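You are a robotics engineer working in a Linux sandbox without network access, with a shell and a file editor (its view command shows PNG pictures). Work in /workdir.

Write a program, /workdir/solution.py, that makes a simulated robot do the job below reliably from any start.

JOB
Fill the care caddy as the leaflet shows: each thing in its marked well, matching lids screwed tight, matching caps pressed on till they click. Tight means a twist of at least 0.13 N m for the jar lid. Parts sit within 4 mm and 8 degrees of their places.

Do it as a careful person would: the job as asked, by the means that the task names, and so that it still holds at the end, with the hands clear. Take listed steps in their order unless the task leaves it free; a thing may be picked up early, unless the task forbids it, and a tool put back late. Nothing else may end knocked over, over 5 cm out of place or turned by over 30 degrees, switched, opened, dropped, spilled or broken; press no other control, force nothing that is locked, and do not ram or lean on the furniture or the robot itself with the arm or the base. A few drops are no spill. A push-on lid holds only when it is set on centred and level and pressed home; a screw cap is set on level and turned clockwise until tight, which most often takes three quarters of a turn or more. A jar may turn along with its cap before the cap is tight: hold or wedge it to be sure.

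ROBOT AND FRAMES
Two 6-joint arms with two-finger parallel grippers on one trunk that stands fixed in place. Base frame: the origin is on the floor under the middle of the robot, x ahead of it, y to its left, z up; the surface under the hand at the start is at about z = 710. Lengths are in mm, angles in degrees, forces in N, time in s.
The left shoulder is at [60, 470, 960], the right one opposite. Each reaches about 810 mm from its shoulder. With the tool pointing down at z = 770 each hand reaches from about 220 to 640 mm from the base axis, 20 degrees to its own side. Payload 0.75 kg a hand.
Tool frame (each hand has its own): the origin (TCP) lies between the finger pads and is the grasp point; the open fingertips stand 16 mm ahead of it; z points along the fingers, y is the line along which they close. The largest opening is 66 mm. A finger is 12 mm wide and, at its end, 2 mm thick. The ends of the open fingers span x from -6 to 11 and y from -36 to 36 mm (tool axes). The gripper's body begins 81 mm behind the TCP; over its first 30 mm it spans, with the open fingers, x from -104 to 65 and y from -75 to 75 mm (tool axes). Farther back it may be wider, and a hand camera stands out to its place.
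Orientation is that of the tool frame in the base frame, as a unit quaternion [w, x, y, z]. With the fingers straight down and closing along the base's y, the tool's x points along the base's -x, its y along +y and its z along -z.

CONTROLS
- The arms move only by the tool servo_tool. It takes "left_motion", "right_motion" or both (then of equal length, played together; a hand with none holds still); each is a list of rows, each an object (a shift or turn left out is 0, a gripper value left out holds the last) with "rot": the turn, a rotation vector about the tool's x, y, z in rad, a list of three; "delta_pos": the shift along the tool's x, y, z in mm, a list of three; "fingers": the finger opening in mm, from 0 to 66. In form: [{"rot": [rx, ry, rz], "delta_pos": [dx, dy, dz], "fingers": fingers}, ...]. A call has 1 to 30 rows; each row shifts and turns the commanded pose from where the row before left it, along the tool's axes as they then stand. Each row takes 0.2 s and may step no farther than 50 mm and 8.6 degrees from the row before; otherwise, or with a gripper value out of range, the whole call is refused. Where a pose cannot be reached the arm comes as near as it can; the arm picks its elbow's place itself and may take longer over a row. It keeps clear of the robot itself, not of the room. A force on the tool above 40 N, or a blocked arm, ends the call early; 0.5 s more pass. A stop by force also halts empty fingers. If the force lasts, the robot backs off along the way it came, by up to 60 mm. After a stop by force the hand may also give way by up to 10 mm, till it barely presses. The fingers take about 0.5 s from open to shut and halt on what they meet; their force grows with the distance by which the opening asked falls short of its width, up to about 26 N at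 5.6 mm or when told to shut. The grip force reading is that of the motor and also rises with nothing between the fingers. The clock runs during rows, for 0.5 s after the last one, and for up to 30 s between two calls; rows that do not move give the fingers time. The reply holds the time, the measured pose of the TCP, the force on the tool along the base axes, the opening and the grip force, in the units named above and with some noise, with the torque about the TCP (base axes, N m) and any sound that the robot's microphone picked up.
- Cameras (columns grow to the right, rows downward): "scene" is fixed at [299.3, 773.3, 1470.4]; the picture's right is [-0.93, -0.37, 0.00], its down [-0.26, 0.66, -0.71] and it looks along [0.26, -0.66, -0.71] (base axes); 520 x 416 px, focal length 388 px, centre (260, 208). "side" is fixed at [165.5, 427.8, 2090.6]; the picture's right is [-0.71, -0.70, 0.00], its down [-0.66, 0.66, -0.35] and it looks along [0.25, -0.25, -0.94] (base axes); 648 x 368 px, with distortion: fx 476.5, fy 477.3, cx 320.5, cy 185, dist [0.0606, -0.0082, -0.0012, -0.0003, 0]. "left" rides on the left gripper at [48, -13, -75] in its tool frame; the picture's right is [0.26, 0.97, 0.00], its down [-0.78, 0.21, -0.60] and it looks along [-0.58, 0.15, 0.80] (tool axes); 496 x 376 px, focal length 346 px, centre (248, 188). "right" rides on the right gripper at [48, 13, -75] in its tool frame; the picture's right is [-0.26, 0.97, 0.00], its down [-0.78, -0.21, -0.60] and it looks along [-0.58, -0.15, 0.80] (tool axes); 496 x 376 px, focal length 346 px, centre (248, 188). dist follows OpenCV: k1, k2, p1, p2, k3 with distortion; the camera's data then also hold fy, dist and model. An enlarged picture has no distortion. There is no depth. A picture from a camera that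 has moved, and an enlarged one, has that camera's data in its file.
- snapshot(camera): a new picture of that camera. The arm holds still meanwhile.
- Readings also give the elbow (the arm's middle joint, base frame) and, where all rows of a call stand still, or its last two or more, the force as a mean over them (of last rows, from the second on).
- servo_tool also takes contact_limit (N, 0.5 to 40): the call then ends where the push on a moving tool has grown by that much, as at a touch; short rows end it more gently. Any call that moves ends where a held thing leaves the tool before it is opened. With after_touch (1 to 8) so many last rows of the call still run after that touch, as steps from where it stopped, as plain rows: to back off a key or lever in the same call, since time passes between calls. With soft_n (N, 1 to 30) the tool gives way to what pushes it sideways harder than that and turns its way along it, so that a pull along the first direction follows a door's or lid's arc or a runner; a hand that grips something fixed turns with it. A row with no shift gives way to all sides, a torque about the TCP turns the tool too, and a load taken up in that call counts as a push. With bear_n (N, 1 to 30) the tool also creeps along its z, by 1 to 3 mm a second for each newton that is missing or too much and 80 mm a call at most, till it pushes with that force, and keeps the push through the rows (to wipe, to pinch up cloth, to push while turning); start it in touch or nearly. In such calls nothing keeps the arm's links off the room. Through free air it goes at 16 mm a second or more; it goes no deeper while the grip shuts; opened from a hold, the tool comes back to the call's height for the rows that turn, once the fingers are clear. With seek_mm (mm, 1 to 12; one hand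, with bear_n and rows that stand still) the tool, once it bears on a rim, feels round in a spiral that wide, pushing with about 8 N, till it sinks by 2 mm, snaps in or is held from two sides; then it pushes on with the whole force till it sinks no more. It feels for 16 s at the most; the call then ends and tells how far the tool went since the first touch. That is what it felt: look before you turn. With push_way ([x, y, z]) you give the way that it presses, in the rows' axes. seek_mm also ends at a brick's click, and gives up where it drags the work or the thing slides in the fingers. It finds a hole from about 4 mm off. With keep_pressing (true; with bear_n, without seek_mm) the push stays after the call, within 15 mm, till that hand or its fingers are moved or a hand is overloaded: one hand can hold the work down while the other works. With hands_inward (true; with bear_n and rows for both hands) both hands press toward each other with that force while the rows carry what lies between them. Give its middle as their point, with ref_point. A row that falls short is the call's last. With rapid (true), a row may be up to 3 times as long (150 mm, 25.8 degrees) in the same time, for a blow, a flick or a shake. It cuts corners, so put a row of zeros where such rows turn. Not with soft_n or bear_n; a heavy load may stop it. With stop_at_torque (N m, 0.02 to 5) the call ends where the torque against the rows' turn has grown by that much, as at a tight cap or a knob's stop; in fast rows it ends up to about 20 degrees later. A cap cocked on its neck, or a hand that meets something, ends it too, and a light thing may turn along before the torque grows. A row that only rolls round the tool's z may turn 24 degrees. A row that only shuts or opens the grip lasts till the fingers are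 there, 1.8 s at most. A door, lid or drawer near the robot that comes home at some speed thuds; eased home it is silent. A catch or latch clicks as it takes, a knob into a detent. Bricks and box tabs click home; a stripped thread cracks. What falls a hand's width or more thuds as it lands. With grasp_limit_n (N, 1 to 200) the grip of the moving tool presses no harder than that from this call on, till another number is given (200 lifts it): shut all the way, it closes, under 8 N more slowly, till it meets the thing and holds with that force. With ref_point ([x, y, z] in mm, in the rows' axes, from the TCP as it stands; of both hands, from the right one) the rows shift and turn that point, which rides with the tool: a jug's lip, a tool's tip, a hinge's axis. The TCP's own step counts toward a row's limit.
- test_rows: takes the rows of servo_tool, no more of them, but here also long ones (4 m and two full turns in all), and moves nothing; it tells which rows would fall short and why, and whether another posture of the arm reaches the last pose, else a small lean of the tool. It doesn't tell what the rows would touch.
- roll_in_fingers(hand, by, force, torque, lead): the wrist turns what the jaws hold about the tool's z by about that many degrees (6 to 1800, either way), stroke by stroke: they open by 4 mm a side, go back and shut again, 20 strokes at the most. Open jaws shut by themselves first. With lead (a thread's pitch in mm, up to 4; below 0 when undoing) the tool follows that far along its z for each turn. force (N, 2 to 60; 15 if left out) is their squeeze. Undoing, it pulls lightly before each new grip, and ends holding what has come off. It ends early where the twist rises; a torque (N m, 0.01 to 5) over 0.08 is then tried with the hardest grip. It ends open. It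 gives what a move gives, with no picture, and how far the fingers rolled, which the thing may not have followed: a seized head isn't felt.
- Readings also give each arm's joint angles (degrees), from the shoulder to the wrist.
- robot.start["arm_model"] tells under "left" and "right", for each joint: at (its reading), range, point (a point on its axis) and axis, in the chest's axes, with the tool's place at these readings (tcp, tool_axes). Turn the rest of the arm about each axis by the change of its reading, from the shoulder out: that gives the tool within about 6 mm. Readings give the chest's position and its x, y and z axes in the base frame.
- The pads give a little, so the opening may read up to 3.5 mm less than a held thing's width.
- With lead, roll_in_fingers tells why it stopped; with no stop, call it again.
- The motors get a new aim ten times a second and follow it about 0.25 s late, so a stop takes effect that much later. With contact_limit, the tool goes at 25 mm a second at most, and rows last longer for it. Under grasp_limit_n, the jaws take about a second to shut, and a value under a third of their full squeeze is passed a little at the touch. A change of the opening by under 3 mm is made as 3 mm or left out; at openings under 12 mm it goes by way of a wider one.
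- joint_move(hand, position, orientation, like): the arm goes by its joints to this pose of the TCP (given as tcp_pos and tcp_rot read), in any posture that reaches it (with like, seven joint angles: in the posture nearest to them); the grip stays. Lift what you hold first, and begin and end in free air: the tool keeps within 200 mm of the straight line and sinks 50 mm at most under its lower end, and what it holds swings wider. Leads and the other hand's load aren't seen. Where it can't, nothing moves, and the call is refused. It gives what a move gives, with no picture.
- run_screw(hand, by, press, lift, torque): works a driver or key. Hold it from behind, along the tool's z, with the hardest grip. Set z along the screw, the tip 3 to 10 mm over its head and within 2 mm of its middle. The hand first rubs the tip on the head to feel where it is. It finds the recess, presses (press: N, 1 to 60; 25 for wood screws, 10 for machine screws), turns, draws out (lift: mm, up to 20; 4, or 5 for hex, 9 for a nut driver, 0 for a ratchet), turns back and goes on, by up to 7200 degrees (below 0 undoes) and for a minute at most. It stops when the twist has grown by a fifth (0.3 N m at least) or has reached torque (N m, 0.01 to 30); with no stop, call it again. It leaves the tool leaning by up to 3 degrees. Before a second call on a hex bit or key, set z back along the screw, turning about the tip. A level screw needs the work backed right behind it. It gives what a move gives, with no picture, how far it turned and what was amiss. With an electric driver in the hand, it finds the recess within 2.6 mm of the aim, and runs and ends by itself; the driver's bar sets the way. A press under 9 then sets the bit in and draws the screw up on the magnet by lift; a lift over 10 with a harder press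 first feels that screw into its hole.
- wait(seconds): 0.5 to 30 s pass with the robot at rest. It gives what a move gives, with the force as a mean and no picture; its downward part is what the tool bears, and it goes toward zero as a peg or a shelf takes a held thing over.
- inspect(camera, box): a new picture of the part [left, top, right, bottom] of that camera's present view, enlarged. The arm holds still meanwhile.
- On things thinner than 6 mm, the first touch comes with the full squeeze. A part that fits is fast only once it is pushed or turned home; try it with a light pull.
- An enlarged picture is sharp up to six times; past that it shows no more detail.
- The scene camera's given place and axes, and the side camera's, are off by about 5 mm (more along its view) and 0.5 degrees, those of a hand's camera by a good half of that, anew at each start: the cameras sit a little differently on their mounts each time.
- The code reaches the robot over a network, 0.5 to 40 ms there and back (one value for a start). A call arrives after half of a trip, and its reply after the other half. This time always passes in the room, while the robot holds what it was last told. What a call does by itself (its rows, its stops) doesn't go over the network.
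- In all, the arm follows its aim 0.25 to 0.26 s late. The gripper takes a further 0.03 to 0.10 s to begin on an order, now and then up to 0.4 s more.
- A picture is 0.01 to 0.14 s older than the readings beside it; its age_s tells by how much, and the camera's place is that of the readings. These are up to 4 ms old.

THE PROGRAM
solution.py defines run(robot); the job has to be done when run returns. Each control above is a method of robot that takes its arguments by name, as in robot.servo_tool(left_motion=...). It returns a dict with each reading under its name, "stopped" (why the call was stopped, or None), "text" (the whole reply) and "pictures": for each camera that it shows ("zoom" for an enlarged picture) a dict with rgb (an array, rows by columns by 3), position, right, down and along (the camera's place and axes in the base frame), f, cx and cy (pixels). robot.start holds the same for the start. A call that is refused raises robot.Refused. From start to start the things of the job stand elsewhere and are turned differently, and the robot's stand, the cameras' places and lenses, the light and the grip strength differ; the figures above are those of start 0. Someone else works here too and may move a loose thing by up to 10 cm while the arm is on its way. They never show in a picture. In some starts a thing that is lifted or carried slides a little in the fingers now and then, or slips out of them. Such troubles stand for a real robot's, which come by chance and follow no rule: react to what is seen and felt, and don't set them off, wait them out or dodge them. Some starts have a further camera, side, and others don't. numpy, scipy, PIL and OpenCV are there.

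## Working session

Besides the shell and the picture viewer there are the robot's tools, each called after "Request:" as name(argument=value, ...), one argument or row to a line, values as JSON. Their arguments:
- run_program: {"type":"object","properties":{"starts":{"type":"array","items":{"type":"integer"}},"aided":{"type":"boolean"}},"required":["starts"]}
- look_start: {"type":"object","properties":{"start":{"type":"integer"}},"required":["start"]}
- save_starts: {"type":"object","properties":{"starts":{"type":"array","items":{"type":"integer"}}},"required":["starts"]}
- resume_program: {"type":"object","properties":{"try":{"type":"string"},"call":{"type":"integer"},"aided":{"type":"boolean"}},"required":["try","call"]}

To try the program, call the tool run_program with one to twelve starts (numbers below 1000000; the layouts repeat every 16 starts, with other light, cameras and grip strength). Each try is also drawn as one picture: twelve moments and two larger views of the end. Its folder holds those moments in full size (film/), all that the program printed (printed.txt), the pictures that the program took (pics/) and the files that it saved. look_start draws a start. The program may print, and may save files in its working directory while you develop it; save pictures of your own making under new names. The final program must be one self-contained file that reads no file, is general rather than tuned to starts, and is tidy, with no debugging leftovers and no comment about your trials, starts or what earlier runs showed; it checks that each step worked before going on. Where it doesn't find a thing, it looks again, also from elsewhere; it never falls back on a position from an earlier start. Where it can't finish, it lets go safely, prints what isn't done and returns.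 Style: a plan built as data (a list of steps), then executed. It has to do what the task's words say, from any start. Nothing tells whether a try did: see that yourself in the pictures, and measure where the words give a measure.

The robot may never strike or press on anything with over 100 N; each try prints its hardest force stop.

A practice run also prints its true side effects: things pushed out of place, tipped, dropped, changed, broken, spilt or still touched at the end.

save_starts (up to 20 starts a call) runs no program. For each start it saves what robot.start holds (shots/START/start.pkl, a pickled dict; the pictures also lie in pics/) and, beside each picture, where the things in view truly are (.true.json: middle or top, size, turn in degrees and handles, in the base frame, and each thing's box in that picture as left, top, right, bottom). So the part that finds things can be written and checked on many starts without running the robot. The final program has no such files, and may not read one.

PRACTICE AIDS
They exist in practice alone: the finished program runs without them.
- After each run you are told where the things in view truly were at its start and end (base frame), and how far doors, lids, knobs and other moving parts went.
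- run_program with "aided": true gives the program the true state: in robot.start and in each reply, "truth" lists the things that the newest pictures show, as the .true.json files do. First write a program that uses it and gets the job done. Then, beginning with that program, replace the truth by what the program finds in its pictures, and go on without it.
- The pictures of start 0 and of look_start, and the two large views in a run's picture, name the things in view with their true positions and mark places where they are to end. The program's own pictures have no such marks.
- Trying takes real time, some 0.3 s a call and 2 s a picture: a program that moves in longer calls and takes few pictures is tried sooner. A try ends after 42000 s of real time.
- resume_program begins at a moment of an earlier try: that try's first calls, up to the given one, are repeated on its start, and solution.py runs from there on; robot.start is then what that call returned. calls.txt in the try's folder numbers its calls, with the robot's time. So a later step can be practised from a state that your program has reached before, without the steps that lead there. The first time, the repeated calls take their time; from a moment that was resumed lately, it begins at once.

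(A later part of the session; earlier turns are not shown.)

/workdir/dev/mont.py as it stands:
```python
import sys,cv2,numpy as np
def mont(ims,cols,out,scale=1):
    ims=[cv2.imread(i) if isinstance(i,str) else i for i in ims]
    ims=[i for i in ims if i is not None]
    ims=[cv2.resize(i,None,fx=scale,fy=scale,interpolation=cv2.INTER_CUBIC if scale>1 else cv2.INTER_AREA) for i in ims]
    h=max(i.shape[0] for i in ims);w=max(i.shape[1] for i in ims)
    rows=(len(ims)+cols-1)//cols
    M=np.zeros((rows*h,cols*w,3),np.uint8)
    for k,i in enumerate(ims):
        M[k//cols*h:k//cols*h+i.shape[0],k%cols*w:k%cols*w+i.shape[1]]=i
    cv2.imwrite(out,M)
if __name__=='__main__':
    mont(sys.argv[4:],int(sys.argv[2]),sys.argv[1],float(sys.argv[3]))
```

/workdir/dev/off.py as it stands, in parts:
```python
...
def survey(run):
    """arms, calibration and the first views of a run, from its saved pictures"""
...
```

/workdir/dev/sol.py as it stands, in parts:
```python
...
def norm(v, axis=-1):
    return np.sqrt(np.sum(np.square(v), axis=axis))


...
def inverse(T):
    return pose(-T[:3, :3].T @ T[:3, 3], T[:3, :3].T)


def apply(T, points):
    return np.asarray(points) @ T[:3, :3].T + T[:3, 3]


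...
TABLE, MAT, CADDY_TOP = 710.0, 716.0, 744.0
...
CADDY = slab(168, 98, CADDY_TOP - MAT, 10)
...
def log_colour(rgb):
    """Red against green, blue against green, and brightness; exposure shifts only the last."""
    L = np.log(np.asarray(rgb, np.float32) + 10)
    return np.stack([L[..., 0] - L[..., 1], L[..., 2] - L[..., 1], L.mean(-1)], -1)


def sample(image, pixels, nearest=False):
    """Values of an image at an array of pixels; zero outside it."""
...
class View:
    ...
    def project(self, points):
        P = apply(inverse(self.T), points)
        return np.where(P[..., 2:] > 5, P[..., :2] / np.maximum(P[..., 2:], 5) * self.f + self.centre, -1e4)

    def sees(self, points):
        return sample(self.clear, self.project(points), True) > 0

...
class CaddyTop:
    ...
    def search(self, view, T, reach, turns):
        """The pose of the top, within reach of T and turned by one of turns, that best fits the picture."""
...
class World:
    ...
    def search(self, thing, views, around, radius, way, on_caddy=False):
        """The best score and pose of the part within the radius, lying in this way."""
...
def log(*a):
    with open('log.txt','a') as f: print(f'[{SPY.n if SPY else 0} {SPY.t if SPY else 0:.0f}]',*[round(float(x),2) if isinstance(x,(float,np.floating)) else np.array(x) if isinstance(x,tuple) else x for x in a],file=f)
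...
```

```bash
cd /workdir && cat > dev/t38.py <<'EOF'
from off import *
def matcol(v,cal):
    pts=np.array([(x,y,MAT) for x in range(420,600,12) for y in range(-250,350,12)],float)
    loc=apply(inverse(cal.caddy),pts);pts=pts[(np.abs(loc[:,:2])>CADDY.half[:2]+25).any(1)]
    pts=pts[v.sees(pts)]
    return np.median(log_colour(sample(v.rgb,v.project(pts))),0) if len(pts)>60 else np.full(3,np.nan)
def woodcol(v,cal):
    pts=apply(cal.caddy,[(u,w,0) for u in range(-160,161,4) for w in (-90,-22,32,94)]);pts=pts[v.sees(pts)]
    return np.median(log_colour(sample(v.rgb,v.project(pts))),0) if len(pts)>60 else np.full(3,np.nan)
for run in sorted(glob.glob('runs/028_*'))+['runs/024_start19']+sorted(glob.glob('runs/021_*')):
    arms,cal,views,d=survey(run)
    for a in arms:
        M=np.array([matcol(v,cal) for v in views if v.arm is a]);W=np.array([woodcol(v,cal) for v in views if v.arm is a])
        print(run[9:],a.side[0],'mat',np.nanmedian(M,0),np.nanstd(M,0),'wood',np.nanmedian(W,0),np.nanstd(W,0),'w-m',np.nanmedian(W-M,0),'mean',np.log([v.rgb.mean() for v in views if v.arm is a]).mean().round(2))
EOF
python3 dev/t38.py; grep -c "caddy True" runs/028_*/log.txt | tr '\n' ' '; grep "caddy False" runs/028_*/log.txt; cat runs/028_*/printed.txt; head -12 runs/028_start105/log.txt; python3 dev/mont.py v/a.png 4 0.7 $(ls runs/028_start105/pics/*left.png | sort -t/ -k4 -n | sed -n '2,4p;11,23p')
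```

```text
start101 l mat [ 0.   -0.    4.59] [0.07 0.01 0.12] wood [ 0.31 -0.61  4.91] [0.01 0.02 0.08] w-m [ 0.31 -0.61  0.25] mean 4.38
start101 r mat [-0.06  0.03  4.69] [0.01 0.01 0.17] wood [ 0.28 -0.58  5.03] [0.01 0.01 0.08] w-m [ 0.34 -0.61  0.32] mean 4.41
start105 l mat [-0.02  0.03  3.71] [0.08 0.03 0.09] wood [ 0.32 -0.59  4.04] [0.01 0.02 0.1 ] w-m [ 0.34 -0.62  0.32] mean 3.24
start105 r mat [-0.06  0.05  4.56] [0.01 0.01 0.09] wood [ 0.29 -0.57  4.88] [0.01 0.   0.05] w-m [ 0.35 -0.62  0.33] mean 4.25
start107 l mat [-0.    0.03  4.75] [0.1  0.16 0.08] wood [ 0.31 -0.57  5.09] [0.02 0.02 0.09] w-m [ 0.29 -0.58  0.34] mean 4.5
start107 r mat [0.01 0.02 4.67] [0.1  0.09 0.16] wood [ 0.31 -0.58  5.04] [0.03 0.03 0.09] w-m [ 0.29 -0.6   0.33] mean 4.47
start110 l mat [0.09 0.   4.67] [0.08 0.05 0.11] wood [ 0.41 -0.6   5.01] [0.04 0.02 0.08] w-m [ 0.28 -0.58  0.36] mean 4.42
start110 r mat [0.   0.05 4.59] [0.12 0.08 0.12] wood [ 0.32 -0.57  5.01] [0.01 0.01 0.07] w-m [ 0.32 -0.62  0.42] mean 4.41
start111 l mat [-0.08  0.08  4.61] [0.01 0.01 0.1 ] wood [ 0.28 -0.54  4.94] [0.01 0.01 0.07] w-m [ 0.35 -0.62  0.34] mean 4.32
start111 r mat [-0.04  0.1   4.69] [0.03 0.   0.06] wood [ 0.31 -0.52  4.97] [0.01 0.01 0.08] w-m [ 0.35 -0.62  0.28] mean 4.42
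start113 l mat [-0.04  0.04  4.68] [0.01 0.01 0.11] wood [ 0.31 -0.57  4.97] [0.01 0.01 0.05] w-m [ 0.35 -0.6   0.3 ] mean 4.34
start113 r mat [-0.05  0.05  4.59] [0.01 0.01 0.1 ] wood [ 0.29 -0.57  4.87] [0.   0.01 0.06] w-m [ 0.35 -0.62  0.31] mean 4.3
start115 l mat [-0.05  0.02  4.44] [0.03 0.01 0.13] wood [ 0.29 -0.61  4.71] [0.01 0.01 0.08] w-m [ 0.34 -0.62  0.28] mean 4.12
start115 r mat [-0.06  0.    4.62] [0.02 0.   0.12] wood [ 0.28 -0.63  4.9 ] [0.01 0.01 0.08] w-m [ 0.34 -0.63  0.32] mean 4.35
start119 l mat [-0.06  0.03  4.53] [0.12 0.2  0.15] wood [ 0.29 -0.59  4.83] [0.01 0.01 0.07] w-m [ 0.34 -0.6   0.37] mean 4.27
start119 r mat [ 0.11 -0.04  4.43] [0.02 0.01 0.12] wood [ 0.45 -0.66  4.73] [0.01 0.01 0.08] w-m [ 0.34 -0.61  0.31] mean 4.16
start125 l mat [-0.02 -0.01  4.55] [0.06 0.09 0.11] wood [ 0.32 -0.64  4.8 ] [0.   0.01 0.05] w-m [ 0.34 -0.62  0.25] mean 4.11
start125 r mat [-0.07  0.02  4.55] [0.09 0.08 0.18] wood [ 0.28 -0.61  4.84] [0.02 0.01 0.12] w-m [ 0.34 -0.62  0.32] mean 4.19
start132 l mat [0.01 0.01 4.55] [0.08 0.09 0.1 ] wood [ 0.35 -0.59  4.78] [0.01 0.02 0.1 ] w-m [ 0.33 -0.6   0.24] mean 4.25
start132 r mat [-0.07  0.05  4.63] [0.01 0.01 0.15] wood [ 0.27 -0.57  4.97] [0.   0.01 0.04] w-m [ 0.34 -0.61  0.46] mean 4.35
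start141 l mat [-0.06  0.05  4.64] [0.06 0.08 0.1 ] wood [ 0.29 -0.56  4.91] [0.01 0.01 0.07] w-m [ 0.34 -0.61  0.29] mean 4.26
start141 r mat [-0.11  0.06  4.56] [0.1  0.1  0.14] wood [ 0.23 -0.57  4.85] [0.01 0.01 0.08] w-m [ 0.34 -0.62  0.3 ] mean 4.19
start159 l mat [-0.06  0.01  4.5 ] [0.03 0.02 0.13] wood [ 0.3  -0.62  4.8 ] [0.01 0.01 0.08] w-m [ 0.35 -0.63  0.36] mean 4.2
start159 r mat [ 0.03 -0.03  4.43] [0.04 0.03 0.07] wood [ 0.37 -0.65  4.73] [0.01 0.01 0.07] w-m [ 0.35 -0.62  0.28] mean 4.17
start19 l mat [-0.06  0.03  5.  ] [0.04 0.01 0.11] wood [ 0.2  -0.59  5.25] [0.08 0.01 0.06] w-m [ 0.25 -0.62  0.25] mean 4.71
start19 r mat [-0.01 -0.01  4.49] [0.04 0.01 0.15] wood [ 0.33 -0.64  4.84] [0.01 0.01 0.09] w-m [ 0.34 -0.63  0.32] mean 4.26
start17 l mat [-0.03  0.05  4.55] [0.01 0.   0.12] wood [ 0.32 -0.57  4.85] [0.01 0.01 0.07] w-m [ 0.35 -0.62  0.3 ] mean 4.26
start17 r mat [-0.02  0.03  4.63] [0.01 0.01 0.11] wood [ 0.33 -0.58  4.91] [0.   0.01 0.08] w-m [ 0.35 -0.61  0.33] mean 4.37
start18 l mat [-0.03  0.03  4.51] [0.11 0.18 0.15] wood [ 0.31 -0.58  4.92] [0.01 0.01 0.09] w-m [ 0.33 -0.6   0.36] mean 4.33
start18 r mat [-0.01  0.02  4.42] [0.1  0.12 0.13] wood [ 0.33 -0.58  4.8 ] [0.01 0.01 0.08] w-m [ 0.34 -0.61  0.39] mean 4.28
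start27 l mat [-0.01  0.01  4.65] [0.09 0.15 0.1 ] wood [ 0.3  -0.58  4.95] [0.01 0.01 0.1 ] w-m [ 0.3  -0.59  0.33] mean 4.42
start27 r mat [0.   0.01 4.58] [0.1  0.05 0.14] wood [ 0.32 -0.58  4.91] [0.01 0.01 0.1 ] w-m [ 0.32 -0.6   0.35] mean 4.38
start29 l mat [-0.02 -0.01  4.66] [0.07 0.11 0.1 ] wood [ 0.32 -0.62  4.9 ] [0.01 0.01 0.07] w-m [ 0.33 -0.6   0.31] mean 4.3
start29 r mat [-0.02  0.    4.57] [0.1  0.11 0.16] wood [ 0.32 -0.62  4.83] [0.01 0.01 0.05] w-m [ 0.34 -0.62  0.31] mean 4.24
start31 l mat [-0.03  0.07  4.52] [0.01 0.01 0.13] wood [ 0.33 -0.55  4.89] [0.01 0.01 0.09] w-m [ 0.35 -0.63  0.32] mean 4.28
start31 r mat [-0.    0.05  4.58] [0.04 0.01 0.1 ] wood [ 0.34 -0.55  4.86] [0.01 0.01 0.09] w-m [ 0.34 -0.61  0.3 ] mean 4.35
start36 l mat [-0.03  0.06  4.42] [0.08 0.08 0.11] wood [ 0.3  -0.55  4.76] [0.01 0.02 0.09] w-m [ 0.34 -0.6   0.32] mean 4.18
start36 r mat [-0.05  0.06  4.6 ] [0.01 0.01 0.14] wood [ 0.3  -0.56  4.9 ] [0.01 0.01 0.07] w-m [ 0.35 -0.62  0.36] mean 4.29
runs/028_start101/log.txt:34 runs/028_start105/log.txt:34 runs/028_start107/log.txt:32 runs/028_start110/log.txt:32 runs/028_start111/log.txt:31 runs/028_start113/log.txt:30 runs/028_start115/log.txt:33 runs/028_start119/log.txt:33 runs/028_start125/log.txt:32 runs/028_start132/log.txt:33 runs/028_start141/log.txt:32 runs/028_start159/log.txt:30 [5 12]    caddy True 0 [1088.    992.      3.24] [494.2  150.12 -84.17]
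[8 15]    caddy True 0 [1302. 1142.    2.] [498.09 147.05 -87.14]
[11 21]    caddy True 0 [1461.  1316.     2.1] [498.45 144.65 -87.22]
[15 30]    caddy True 0 [892.   803.     5.57] [498.52 146.27 -87.26]
[18 34]    caddy True 0 [801.   703.     5.39] [497.48 146.49 -87.18]
[21 40]    caddy True 0 [1036.    930.      2.54] [497.66 146.75 -87.21]
[24 46]    caddy True 0 [1527.   1363.      3.53] [497.82 146.99 -87.26]
[27 52]    caddy True 0 [1014.    882.      1.64] [497.83 146.83 -87.24]
[31 60]    caddy True 0 [1012.    972.      1.96] [497.83 146.93 -87.26]
[34 66]    caddy True 0 [624.   604.     1.23] [497.69 146.6  -87.27]
[37 69]    caddy True 0 [760.   667.     3.07] [497.51 146.24 -87.29]
[40 71]    caddy True 0 [190.   164.     4.29] [497.14 145.49 -87.33]
```

View /workdir/v/a.png

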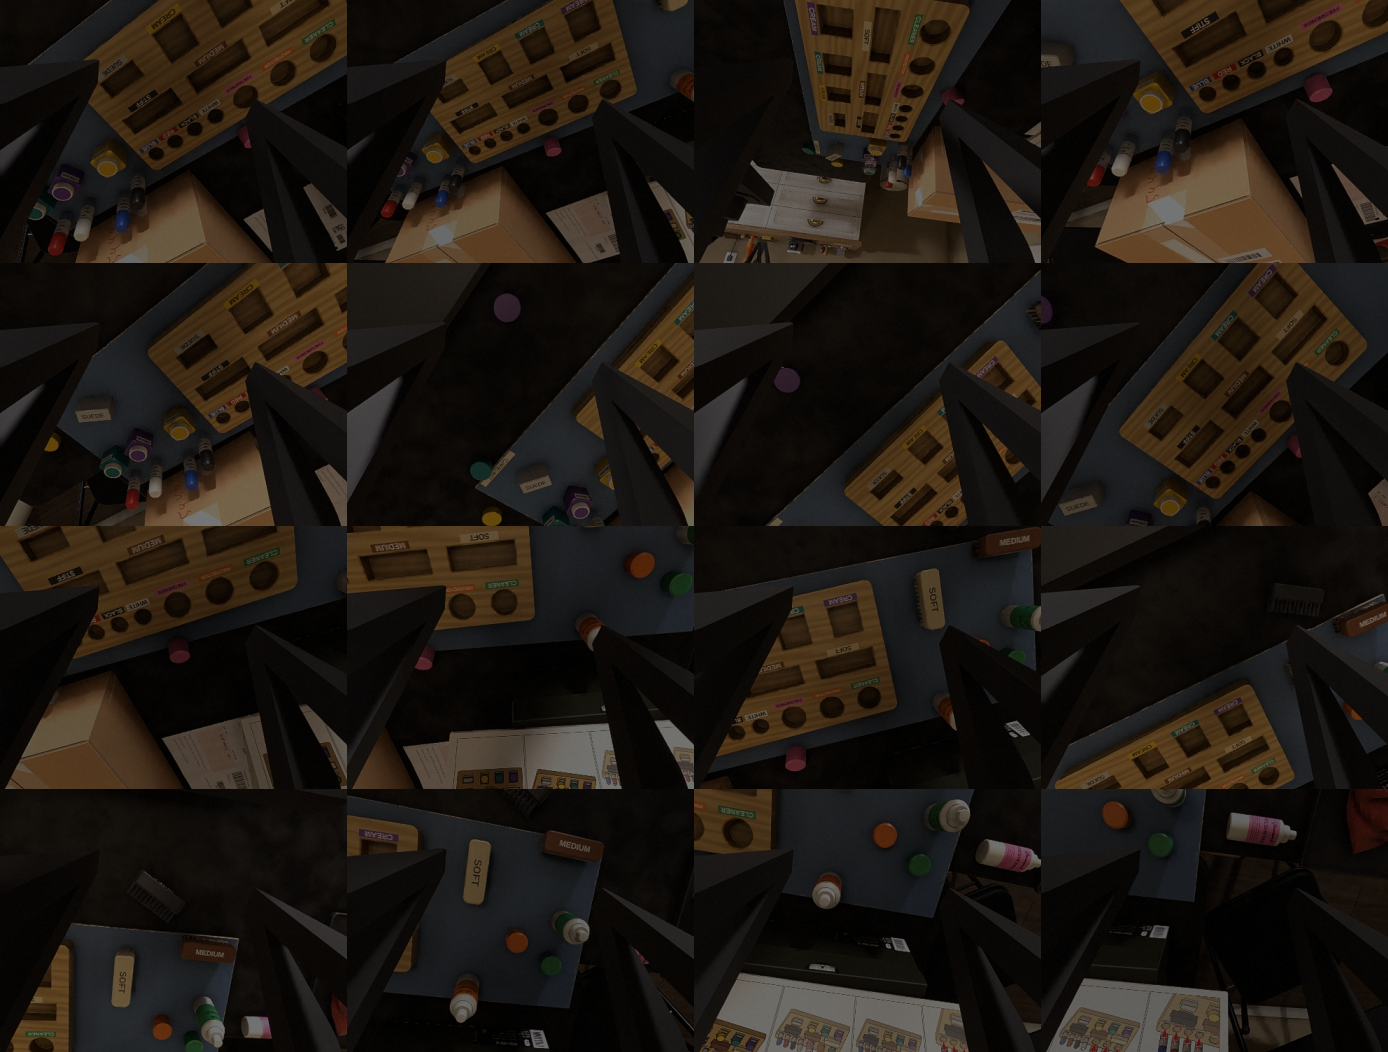

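```bash
cd /workdir && grep -n "SAVE.*protector" -A60 runs/024_start37/log.txt | grep -v "travel\|sink\|  in \[" | head -60 | cut -c1-220; cat runs/024_start37/printed.txt | sort | uniq -c
```

```text
965:[1208 1633] SAVE 1208 protector bottle
966-[1208 1633] hop protector bottle left lean 20.05 open 54.0 None 2.44
968-[1211 1637]    caddy None 0 [0 0] [523.67 147.46 -91.22]
969-[1211 1637] check protector bottle 0.64 [0.77 0.74] [-0.25 -1.41  0.34] [-0.02 -0.19 -1.23]
974-[1216 1642] at grasp [ 0.61  0.74 -0.66] 2.5
975-[1218 1645] closed 31.8 34 25.6 [ 1.09  1.38 -0.65]
976-[1220 1646] grip 0.63 foot [-1.2   0.17  1.56] turn [-0.25  0.03  0.08] w 31.8
978-[1224 1652] TROUBLE protector bottle it has slipped out
980-[1232 1662]    caddy True 0 [639.   470.     0.97] [523.48 147.32 -91.28]
982-[1235 1666]    caddy True 0 [573.   390.     2.22] [523.71 147.08 -91.23]
983-[1235 1666] in place protector bottle 0.01 [0.01 0.33] [ 0.49  0.61 -0.67] 0.63
984-[1235 1666] find protector bottle 0.22 None None
986-[1238 1673]    caddy True 0 [508.   383.     0.59] [523.74 147.14 -91.24]
988-[1241 1675]    caddy True 0 [504.   392.     1.08] [523.67 147.23 -91.25]
990-[1244 1678]    caddy True 0 [84.   70.    0.64] [523.7  147.29 -91.26]
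992-[1247 1681]    caddy True 0 [280.  218.    0.4] [523.67 147.32 -91.26]
994-[1250 1684]    caddy True 0 [727.   586.     0.15] [523.65 147.3  -91.26]
996-[1253 1687]    caddy True 0 [659.   435.     0.49] [523.64 147.27 -91.26]
998-[1256 1690]    caddy True 0 [354.   215.     0.26] [523.65 147.23 -91.26]
1000-[1259 1692]    caddy True 0 [634.   460.     0.36] [523.62 147.22 -91.26]
1002-[1262 1696]    caddy True 0 [438.   322.     0.44] [523.61 147.22 -91.27]
1004-[1265 1699]    caddy True 0 [66.   60.    0.53] [523.61 147.21 -91.27]
1006-[1268 1702]    caddy None 0 [0 0] [523.61 147.21 -91.27]
1008-[1271 1705]    caddy True 0 [43.   38.    3.86] [523.73 147.17 -91.28]
1010-[1274 1710]    caddy None 0 [0 0] [523.73 147.17 -91.28]
1012-[1277 1713]    caddy None 0 [0 0] [523.73 147.17 -91.28]
1014-[1280 1716]    caddy None 0 [0 0] [523.73 147.17 -91.28]
1017-[1284 1724]    caddy True 0 [211.   186.     0.82] [523.73 147.28 -91.25]
1019-[1287 1726]    caddy True 0 [842.   656.     0.53] [523.76 147.3  -91.24]
1021-[1290 1729]    caddy True 0 [329.   271.     1.01] [523.78 147.37 -91.23]
1023-[1293 1732]    caddy None 0 [26 21] [523.78 147.37 -91.23]
1025-[1296 1736]    caddy True 0 [211.   189.     1.63] [523.74 147.33 -91.24]
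--
1199:[1481 1950] SAVE 1481 protector bottle
1202-[1485 1960]    caddy True 0 [583.   415.     1.01] [523.78 147.49 -91.18]
1204-[1488 1964]    caddy True 0 [526.   340.     1.46] [523.85 147.38 -91.19]
1205-[1488 1964] in place protector bottle 0.0 [0.  0.3] [ 0.18 -0.89  0.05] 0.25
1206-[1488 1964] find protector bottle 0.22 None None
1208-[1491 1970]    caddy True 0 [442.  333.    1.9] [523.87 147.44 -91.2 ]
1210-[1494 1972]    caddy True 0 [477.   364.     0.98] [523.85 147.51 -91.2 ]
1212-[1497 1975]    caddy True 0 [71.   58.    0.08] [523.84 147.53 -91.2 ]
1214-[1500 1978]    caddy True 0 [288.   224.     0.39] [523.82 147.51 -91.2 ]
1216-[1503 1981]    caddy True 0 [681.  538.    0.8] [523.79 147.53 -91.2 ]
1218-[1506 1984]    caddy True 0 [611.   376.     0.18] [523.78 147.53 -91.2 ]
1220-[1509 1987]    caddy True 0 [348.   210.     0.26] [523.8  147.51 -91.2 ]
1222-[1512 1990]    caddy True 0 [593.   422.     0.24] [523.8  147.51 -91.2 ]
1224-[1515 1993]    caddy True 0 [434.   325.     1.08] [523.79 147.54 -91.21]
1226-[1518 1996]    caddy True 0 [63.   51.    0.31] [523.8  147.53 -91.21]
1228-[1521 1999]    caddy None 0 [0 0] [523.8  147.53 -91.21]
1230-[1524 2002]    caddy True 0 [44.   37.    1.66] [523.86 147.5  -91.21]
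1232-[1527 2007]    caddy None 0 [0 0] [523.86 147.5  -91.21]
1234-[1530 2010]    caddy None 0 [0 0] [523.86 147.5  -91.21]
1236-[1533 2013]    caddy None 0 [0 0] [523.86 147.5  -91.21]
1239-[1537 2021]    caddy True 0 [221.   198.     0.13] [523.85 147.49 -91.21]
1241-[1540 2024]    caddy True 0 [801.   627.     0.98] [523.86 147.47 -91.21]
1243-[1543 2026]    caddy True 0 [326.   265.     0.69] [523.88 147.51 -91.2 ]
1245-[1546 2029]    caddy None 0 [0 0] [523.88 147.51 -91.2 ]
1247-[1549 2032]    caddy True 0 [204.   182.     1.78] [523.85 147.48 -91.21]
1249-[1552 2035]    caddy True 0 [44.   41.    0.21] [523.84 147.47 -91.21]
1251-[1555 2039]    caddy None 0 [0 0] [523.84 147.47 -91.21]
      1 Not done: protector bottle, orange cap
      1 protector bottle: it has slipped out
     11 protector bottle: it is nowhere to be seen
      1 stiff brush: the stiff brush is not where it was
```

```bash
cd /workdir
grep -n "pics\|snapshot" runs/024_start37/calls.txt | sed -n '1,3p'; sed -n '1218,1236p' runs/024_start37/calls.txt | cut -c1-160; ls runs/024_start37/pics/*.png | awk -F/ '{print $NF}' | sort -n | awk -F_ '$1>1295 && $1<1400' | tr '\n' ' '; ls runs/024_start37/d | tail -30 | tr '\n' ' '
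```

```text
5:5 11.9 s snapshot
8:8 15.7 s snapshot
11:11 20.8 s snapshot
1218 1644.8 s wait
1219 1645.8 s wait
1220 1645.8 s snapshot
1221 1647.7 s servo_tool
1222 1651.1 s servo_tool
1223 1652.1 s wait
1224 1652.1 s snapshot
1225 1653.2 s wait
1226 1654.1 s servo_tool
1227 1655.2 s servo_tool
1228 1657.2 s servo_tool
1229 1658.2 s wait
1230 1661.1 s servo_tool
1231 1662.1 s wait
1232 1662.1 s snapshot
1233 1665.1 s servo_tool
1234 1666.2 s wait
1235 1666.2 s snapshot
1236 1671.5 s servo_tool
1296_left.png 1299_left.png 1302_left.png 1306_left.png 1309_left.png 1312_left.png 1315_left.png 1318_left.png 1321_left.png 1324_left.png 1327_left.png 1330_left.png 1333_left.png 1336_left.png 1339_left.png 1342_left.png 1346_right.png 1349_right.png 1352_right.png 1355_right.png 1358_right.png 1361_right.png 1364_right.png 1367_right.png 1370_right.png 1373_right.png 1376_right.png 1379_right.png 1394_left.png 1331_check.jpg 1331_check.pkl 1341_grip.jpg 1341_grip.pkl 1345_grip.jpg 1345_grip.pkl 1365_place.jpg 1365_place.pkl 1368_check.jpg 1368_check.pkl 1377_grip.jpg 1377_grip.pkl 1381_grip.jpg 1381_grip.pkl 1403_place.jpg 1403_place.pkl 1406_check.jpg 1406_check.pkl 1415_grip.jpg 1415_grip.pkl 1420_grip.jpg 1420_grip.pkl 1448_place.jpg 1448_place.pkl 1481_place.jpg 1481_place.pkl 1488_place.jpg 1488_place.pkl 1596_place.jpg 1596_place.pkl 
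```

```bash
cd /workdir/runs/024_start37 && ls pics/*.png | awk -F/ '{print $NF}' | sort -n | awk -F_ '$1>1260 && $1<1320' | tr '\n' ' '; python3 /workdir/dev/mont.py /workdir/v/a.png 3 1 $(ls pics/*.png | awk -F/ '{print $NF}' | sort -n | awk -F_ '$1>1280 && $1<1303{print "pics/"$0}' | head -6)
```

```text
1269_left.png 1272_left.png 1281_left.png 1285_left.png 1293_left.png 1296_left.png 1299_left.png 1302_left.png 1306_left.png 1309_left.png 1312_left.png 1315_left.png 1318_left.png 
```

View /workdir/v/a.png

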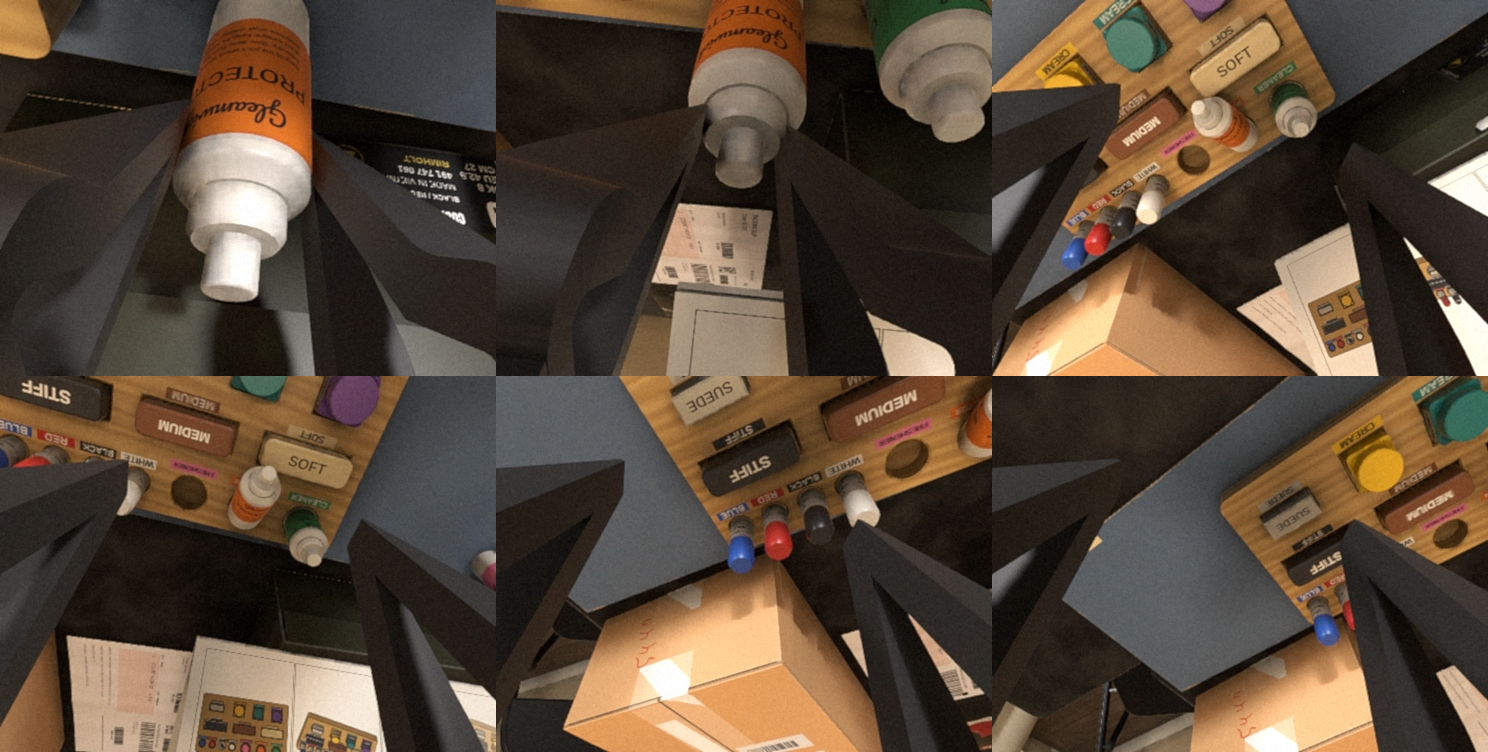

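```bash
cd /workdir && for f in runs/02[014]_start*/log.txt; do grep -H -B4 -A1 "STOPPED\|slipped" $f | grep -v "caddy\|  in \[" | cut -c6-190; done | head -70; echo; cat runs/02[014]_start*/log.txt | grep " travel " | awk '{print $NF}' | sort | uniq -c; grep -h " grip " runs/02[014]_start*/log.txt | python3 -c "
import sys,re,numpy as np
R=[]
for l in sys.stdin:
    m=re.findall(r'\[([^\]]*)\]',l);f=np.array(m[1].split(),float);t=np.array(m[2].split(),float);R.append([float(l.split()[3]),np.linalg.norm(f),np.linalg.norm(t)])
R=np.array(R);print(len(R));print(np.percentile(R,[0,1,5,50,90,97,99,100],axis=0).round(2))"
```

```text
020_start1/log.txt-[159 260] at grasp [-1.03  0.9   1.02] 3.2
020_start1/log.txt-[161 262] closed 39.2 40 25.9 [0.11 0.61 1.13]
020_start1/log.txt-[163 263] grip 0.54 foot [-0.91 -0.23  0.37] turn [-0.01  0.    0.  ] w 39.2
020_start1/log.txt-[164 265] travel right 810 0 11
020_start1/log.txt:[165 267] STOPPED servo_tool stopped in row 4 (right hand): the held thing left the tool; the commanded pose is now the measured one
020_start1/log.txt-[165 267] TROUBLE purple jar the right arm was stopped: stopped in row 4 (right hand): the held thing left the tool; the commanded pose is now the measured one

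020_start1/log.txt-[593 858] at grasp [ 0.3 -0.2  0.3] 2.9
020_start1/log.txt-[595 860] closed 37.0 38 26.4 [ 0.62 -0.32  0.31]
020_start1/log.txt:[596 861] STOPPED servo_tool stopped in row 4 (left hand): the torque grew by the amount asked; the commanded pose is now the measured one
020_start1/log.txt-[596 861]    stiff at 8.36

020_start1/log.txt-[619 883] at grasp [-0.31  1.1  -0.5 ] 3.3
020_start1/log.txt-[621 885] closed 36.7 38 26.3 [-0.17  0.86 -1.1 ]
020_start1/log.txt:[622 886] STOPPED servo_tool stopped in row 3 (left hand): the torque grew by the amount asked; the commanded pose is now the measured one
020_start1/log.txt-[622 886]    stiff at 1.31

020_start1/log.txt-[754 1072] at grasp [0.69 0.59 0.6 ] 3.4
020_start1/log.txt-[756 1074] closed 36.2 38 26.4 [1.18 0.21 0.73]
020_start1/log.txt:[757 1077] STOPPED servo_tool stopped in row 7 (left hand): the torque grew by the amount asked; the commanded pose is now the measured one
020_start1/log.txt-[757 1077]    stiff at 24.69

020_start1/log.txt-[772 1093] at grasp [0.13 0.14 1.05] 3.5
020_start1/log.txt-[774 1095] closed 36.7 38 26.2 [ 0.23  0.27 -0.37]
020_start1/log.txt:[775 1098] STOPPED servo_tool stopped in row 9 (left hand): the torque grew by the amount asked; the commanded pose is now the measured one
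020_start1/log.txt-[775 1098]    stiff at 28.88

020_start1/log.txt-[846 1208] at grasp [ 0.15  0.26 -0.63] 1.7
020_start1/log.txt-[848 1210] closed 36.2 38 25.8 [ 0.43  0.17 -0.64]
020_start1/log.txt:[850 1223] STOPPED servo_tool stopped in row 14 (left hand): the torque grew by the amount asked; the commanded pose is now the measured one
020_start1/log.txt-[850 1223]    stiff at 228.78

020_start1/log.txt-[866 1246] at grasp [0.63 0.02 0.78] 2.4
020_start1/log.txt-[868 1248] closed 37.0 38 26.4 [ 0.61 -0.36  0.48]
020_start1/log.txt:[869 1250] STOPPED servo_tool stopped in row 3 (left hand): the torque grew by the amount asked; the commanded pose is now the measured one
020_start1/log.txt-[869 1250]    stiff at 2.05
020_start14/log.txt-[398 578] at grasp [ 0.31 -0.25  0.22] 4.0
020_start14/log.txt-[400 580] closed 37.1 38 32.7 [ 0.2  -0.36  0.02]
020_start14/log.txt:[401 586] STOPPED servo_tool stopped in row 13 (left hand): the torque grew by the amount asked; the commanded pose is now the measured one
020_start14/log.txt-[401 586]    stiff at 56.5

020_start14/log.txt-[417 604] at grasp [-1.25  0.84 -0.12] 3.1
020_start14/log.txt-[419 606] closed 36.9 38 33.2 [-0.25  0.48 -0.21]
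020_start14/log.txt:[420 607] STOPPED servo_tool stopped in row 3 (left hand): the torque grew by the amount asked; the commanded pose is now the measured one
020_start14/log.txt-[420 607]    stiff at 2.45

020_start14/log.txt-[523 776] at grasp [-0.74  0.95 -0.47] 2.5
020_start14/log.txt-[525 778] closed 36.4 38 33.4 [ 0.35  1.16 -0.45]
020_start14/log.txt:[526 783] STOPPED servo_tool stopped in row 9 (left hand): the torque grew by the amount asked; the commanded pose is now the measured one
020_start14/log.txt-[526 783]    stiff at 39.39

020_start14/log.txt-[541 800] at grasp [ 0.56 -0.02 -0.47] 3.8
020_start14/log.txt-[543 802] closed 36.0 38 33.0 [ 0.29 -0.13 -0.66]
020_start14/log.txt:[544 803] STOPPED servo_tool stopped in row 4 (left hand): the torque grew by the amount asked; the commanded pose is now the measured one
020_start14/log.txt-[544 803]    stiff at 3.28

020_start14/log.txt-[644 955] at grasp [ 0.36  0.84 -1.33] 2.2
020_start14/log.txt-[646 957] closed 36.9 38 33.5 [ 0.48  0.52 -1.22]
020_start14/log.txt:[647 962] STOPPED servo_tool stopped in row 10 (left hand): the torque grew by the amount asked; the commanded pose is now the measured one
020_start14/log.txt-[647 962]    stiff at 41.2

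020_start14/log.txt-[664 979] at grasp [ 1.46  0.76 -1.1 ] 0.9
020_start14/log.txt-[666 981] closed 36.0 38 33.1 [ 1.32  1.   -0.98]
020_start14/log.txt:[667 982] STOPPED servo_tool stopped in row 3 (left hand): the torque grew by the amount asked; the commanded pose is now the measured one
020_start14/log.txt-[667 982]    stiff at 0.92
020_start7/log.txt-[386 580] at grasp [-0.27  1.74 -1.19] 2.6
020_start7/log.txt-[388 582] closed 36.7 38 32.9 [ 0.15  1.56 -1.09]
020_start7/log.txt:[389 589] STOPPED servo_tool stopped in row 21 (left hand): the torque grew by the amount asked; the commanded pose is now the measured one
020_start7/log.txt-[389 589]    stiff at 95.79


   3078 11
803
[[1.300e-01 1.000e-02 0.000e+00]
 [2.500e-01 4.000e-02 1.000e-02]
 [3.500e-01 7.000e-02 3.000e-02]
 [5.800e-01 5.500e-01 1.900e-01]
 [7.000e-01 1.730e+00 7.000e-01]
 [7.500e-01 2.570e+00 1.120e+00]
 [8.000e-01 3.700e+00 2.460e+00]
 [8.200e-01 1.438e+01 1.800e+01]]
```

```bash
cd /workdir && for f in runs/02[014]_start*/log.txt; do grep -H -B5 -A12 "left the tool\|has slipped" $f | grep -v "caddy\|  in \[\|at grasp\|TROUBLE.*stopped" | cut -c6-170 | head -12; done; echo; grep -H " grip " runs/02[014]_start*/log.txt | python3 -c "
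import sys,re,numpy as np
for l in sys.stdin:
    m=re.findall(r'\[([^\]]*)\]',l);f=np.array(m[1].split(),float);t=np.array(m[2].split(),float)
    if np.linalg.norm(f)>3.8 or np.linalg.norm(t)>2.6: print(l[5:].strip())"
```

```text
020_start1/log.txt-[161 262] closed 39.2 40 25.9 [0.11 0.61 1.13]
020_start1/log.txt-[163 263] grip 0.54 foot [-0.91 -0.23  0.37] turn [-0.01  0.    0.  ] w 39.2
020_start1/log.txt-[164 265] travel right 810 0 11
020_start1/log.txt:[165 267] STOPPED servo_tool stopped in row 4 (right hand): the held thing left the tool; the commanded pose is now the measured one
020_start1/log.txt-[170 273] travel right 0 0 11
020_start1/log.txt-[173 277] travel right 0 0 11
020_start1/log.txt-[176 281] find purple jar 0.56 [ 517.13 -331.4   738.53] [ 0. -0.  1.]
020_start1/log.txt-[176 281] hop purple jar right lean 5.01 open 60.0 [256.  48. 710.] 21.34
020_start1/log.txt-[176 281] travel right 0 0 11
020_start1/log.txt-[179 286] check purple jar 0.56 [0.69 0.71] [-0.4  -0.1  -0.94] [ 0.01  0.06 -1.96]
020_start9/log.txt-[177 278] closed 39.2 40 32.8 [-0.25 -0.58 -0.39]
020_start9/log.txt-[179 278] grip 0.55 foot [-0.04 -0.15 -0.13] turn [ 0.03 -0.02 -0.11] w 39.2
020_start9/log.txt:[180 281] STOPPED servo_tool stopped in row 6 (right hand): the held thing left the tool; the commanded pose is now the measured one
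020_start9/log.txt-[185 287] travel right 0 0 11
020_start9/log.txt-[188 290] travel right 0 0 11
020_start9/log.txt-[191 294] find purple jar 0.57 [ 528.93 -160.74  738.56] [ 0. -0.  1.]
020_start9/log.txt-[191 294] hop purple jar right lean 5.0 open 52.0 [296. -16. 710.] 8.08
020_start9/log.txt-[191 294] travel right 0 0 11
020_start9/log.txt-[194 299] check purple jar 0.66 [0.76 0.79] [-50.99  45.25  -0.23] [ 0.    0.02 25.82]
020_start9/log.txt-[194 299] hop purple jar right lean 4.99 open 60.0 [296. -16. 710.] 7.74
020_start9/log.txt-[194 299] travel right 0 0 11
021_start29/log.txt-[214 331] closed 39.1 40 33.2 [ 0.15 -0.9  -0.14]
021_start29/log.txt-[216 332] grip 0.49 foot [-0.37 -0.23  0.24] turn [ 0.16 -0.01  0.12] w 39.1
021_start29/log.txt-[217 334] travel right 810 48 11
021_start29/log.txt:[218 337] STOPPED servo_tool stopped in row 11 (right hand): the held thing left the tool; the commanded pose is now the measured one
021_start29/log.txt-[223 343] travel right 0 0 11
021_start29/log.txt-[226 347] travel right 0 0 11
021_start29/log.txt-[229 351] find purple jar 0.53 [ 481.85 -177.33  738.35] [-0. -0.  1.]
021_start29/log.txt-[229 351] hop purple jar right lean 4.98 open 60.0 [280.   0. 710.] 7.69
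021_start29/log.txt-[229 351] travel right 0 0 11
021_start29/log.txt-[232 357] check purple jar 0.57 [0.72 0.68] [-0.13 -0.47  0.49] [-0.01  0.07 -1.33]
024_start37/log.txt-[1218 1645] closed 31.8 34 25.6 [ 1.09  1.38 -0.65]
024_start37/log.txt-[1220 1646] grip 0.63 foot [-1.2   0.17  1.56] turn [-0.25  0.03  0.08] w 31.8
024_start37/log.txt-[1221 1648] travel left 900 0 11
024_start37/log.txt:[1224 1652] TROUBLE protector bottle it has slipped out
024_start37/log.txt-[1229 1658] travel left 0 0 11
024_start37/log.txt-[1232 1662] travel left 0 0 11
024_start37/log.txt-[1235 1666] in place protector bottle 0.01 [0.01 0.33] [ 0.49  0.61 -0.67] 0.63
024_start37/log.txt-[1235 1666] find protector bottle 0.22 None None
024_start37/log.txt-[1235 1666] travel left 0 0 11
024_start37/log.txt-[1238 1673] travel left 0 0 11
024_start37/log.txt-[1241 1675] travel left 0 0 11
024_start41/log.txt-[247 367] closed 39.1 40 27.1 [ 0.51 -0.73 -0.29]
024_start41/log.txt-[249 368] grip 0.54 foot [-1.25 -0.16 -0.94] turn [-0.14 -0.03 -0.26] w 39.1
024_start41/log.txt-[250 370] travel right 810 0 11
024_start41/log.txt:[251 372] STOPPED servo_tool stopped in row 9 (right hand): the held thing left the tool; the commanded pose is now the measured one
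024_start41/log.txt-[256 378] travel right 0 0 11
024_start41/log.txt-[259 382] travel right 0 0 11
024_start41/log.txt-[262 386] find teal jar 0.46 [385.4  -79.81 736.08] [-0.  1. -0.]
024_start41/log.txt-[262 386] hop teal jar left lean 45.0 open 60.0 None 7.23
024_start41/log.txt-[262 386] travel right 0 0 11
024_start41/log.txt-[263 390] travel left 0 0 11
024_start41/log.txt-[266 396] check teal jar 0.59 [0.78 0.61] [ 0.13 -0.71  1.13] [0.   0.02 0.21]

020_start14/log.txt:[799 1135] grip 0.68 foot [ 0.05 -0.82  7.76] turn [ 0.36 -2.18 -0.81] w 25.7
020_start14/log.txt:[870 1214] grip 0.49 foot [1.46 0.3  3.18] turn [-0.18  2.6  -0.16] w 21.1
020_start7/log.txt:[547 828] grip 0.64 foot [ 0.2  -0.23  4.61] turn [0.16 0.1  0.  ] w 35.9
020_start9/log.txt:[273 394] grip 0.61 foot [-1.11  0.12  4.31] turn [-0.37 -3.59 -0.23] w 39.2
020_start9/log.txt:[801 1163] grip 0.21 foot [ 0.83 -0.06  0.12] turn [ 0.39  4.09 -0.14] w 38.9
021_start17/log.txt:[766 1160] grip 0.68 foot [-0.45  0.09  2.3 ] turn [ 0.1   6.81 -0.18] w 25.9
021_start27/log.txt:[734 1073] grip 0.3 foot [ 3.75 -0.65  0.61] turn [-0.06 18.   -0.07] w 39.1
021_start27/log.txt:[737 1090] grip 0.4 foot [-2.89 -0.11 -1.67] turn [ 0.25 -6.85 -0.49] w 39.1
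021_start36/log.txt:[899 1283] grip 0.46 foot [ 1.01 -0.04 -3.73] turn [ 0.03  0.05 -0.03] w 21.0
024_start22/log.txt:[862 1195] grip 0.61 foot [-5.82 -0.76  1.28] turn [ 0.7  -6.09 -0.18] w 21.2
024_start37/log.txt:[891 1329] grip 0.5 foot [10.24  0.51 10.09] turn [-0.22  2.28  0.12] w 21.3
024_start41/log.txt:[156 254] grip 0.75 foot [-0.3  -0.04  6.31] turn [ 0.01  4.44 -0.01] w 29.2
```

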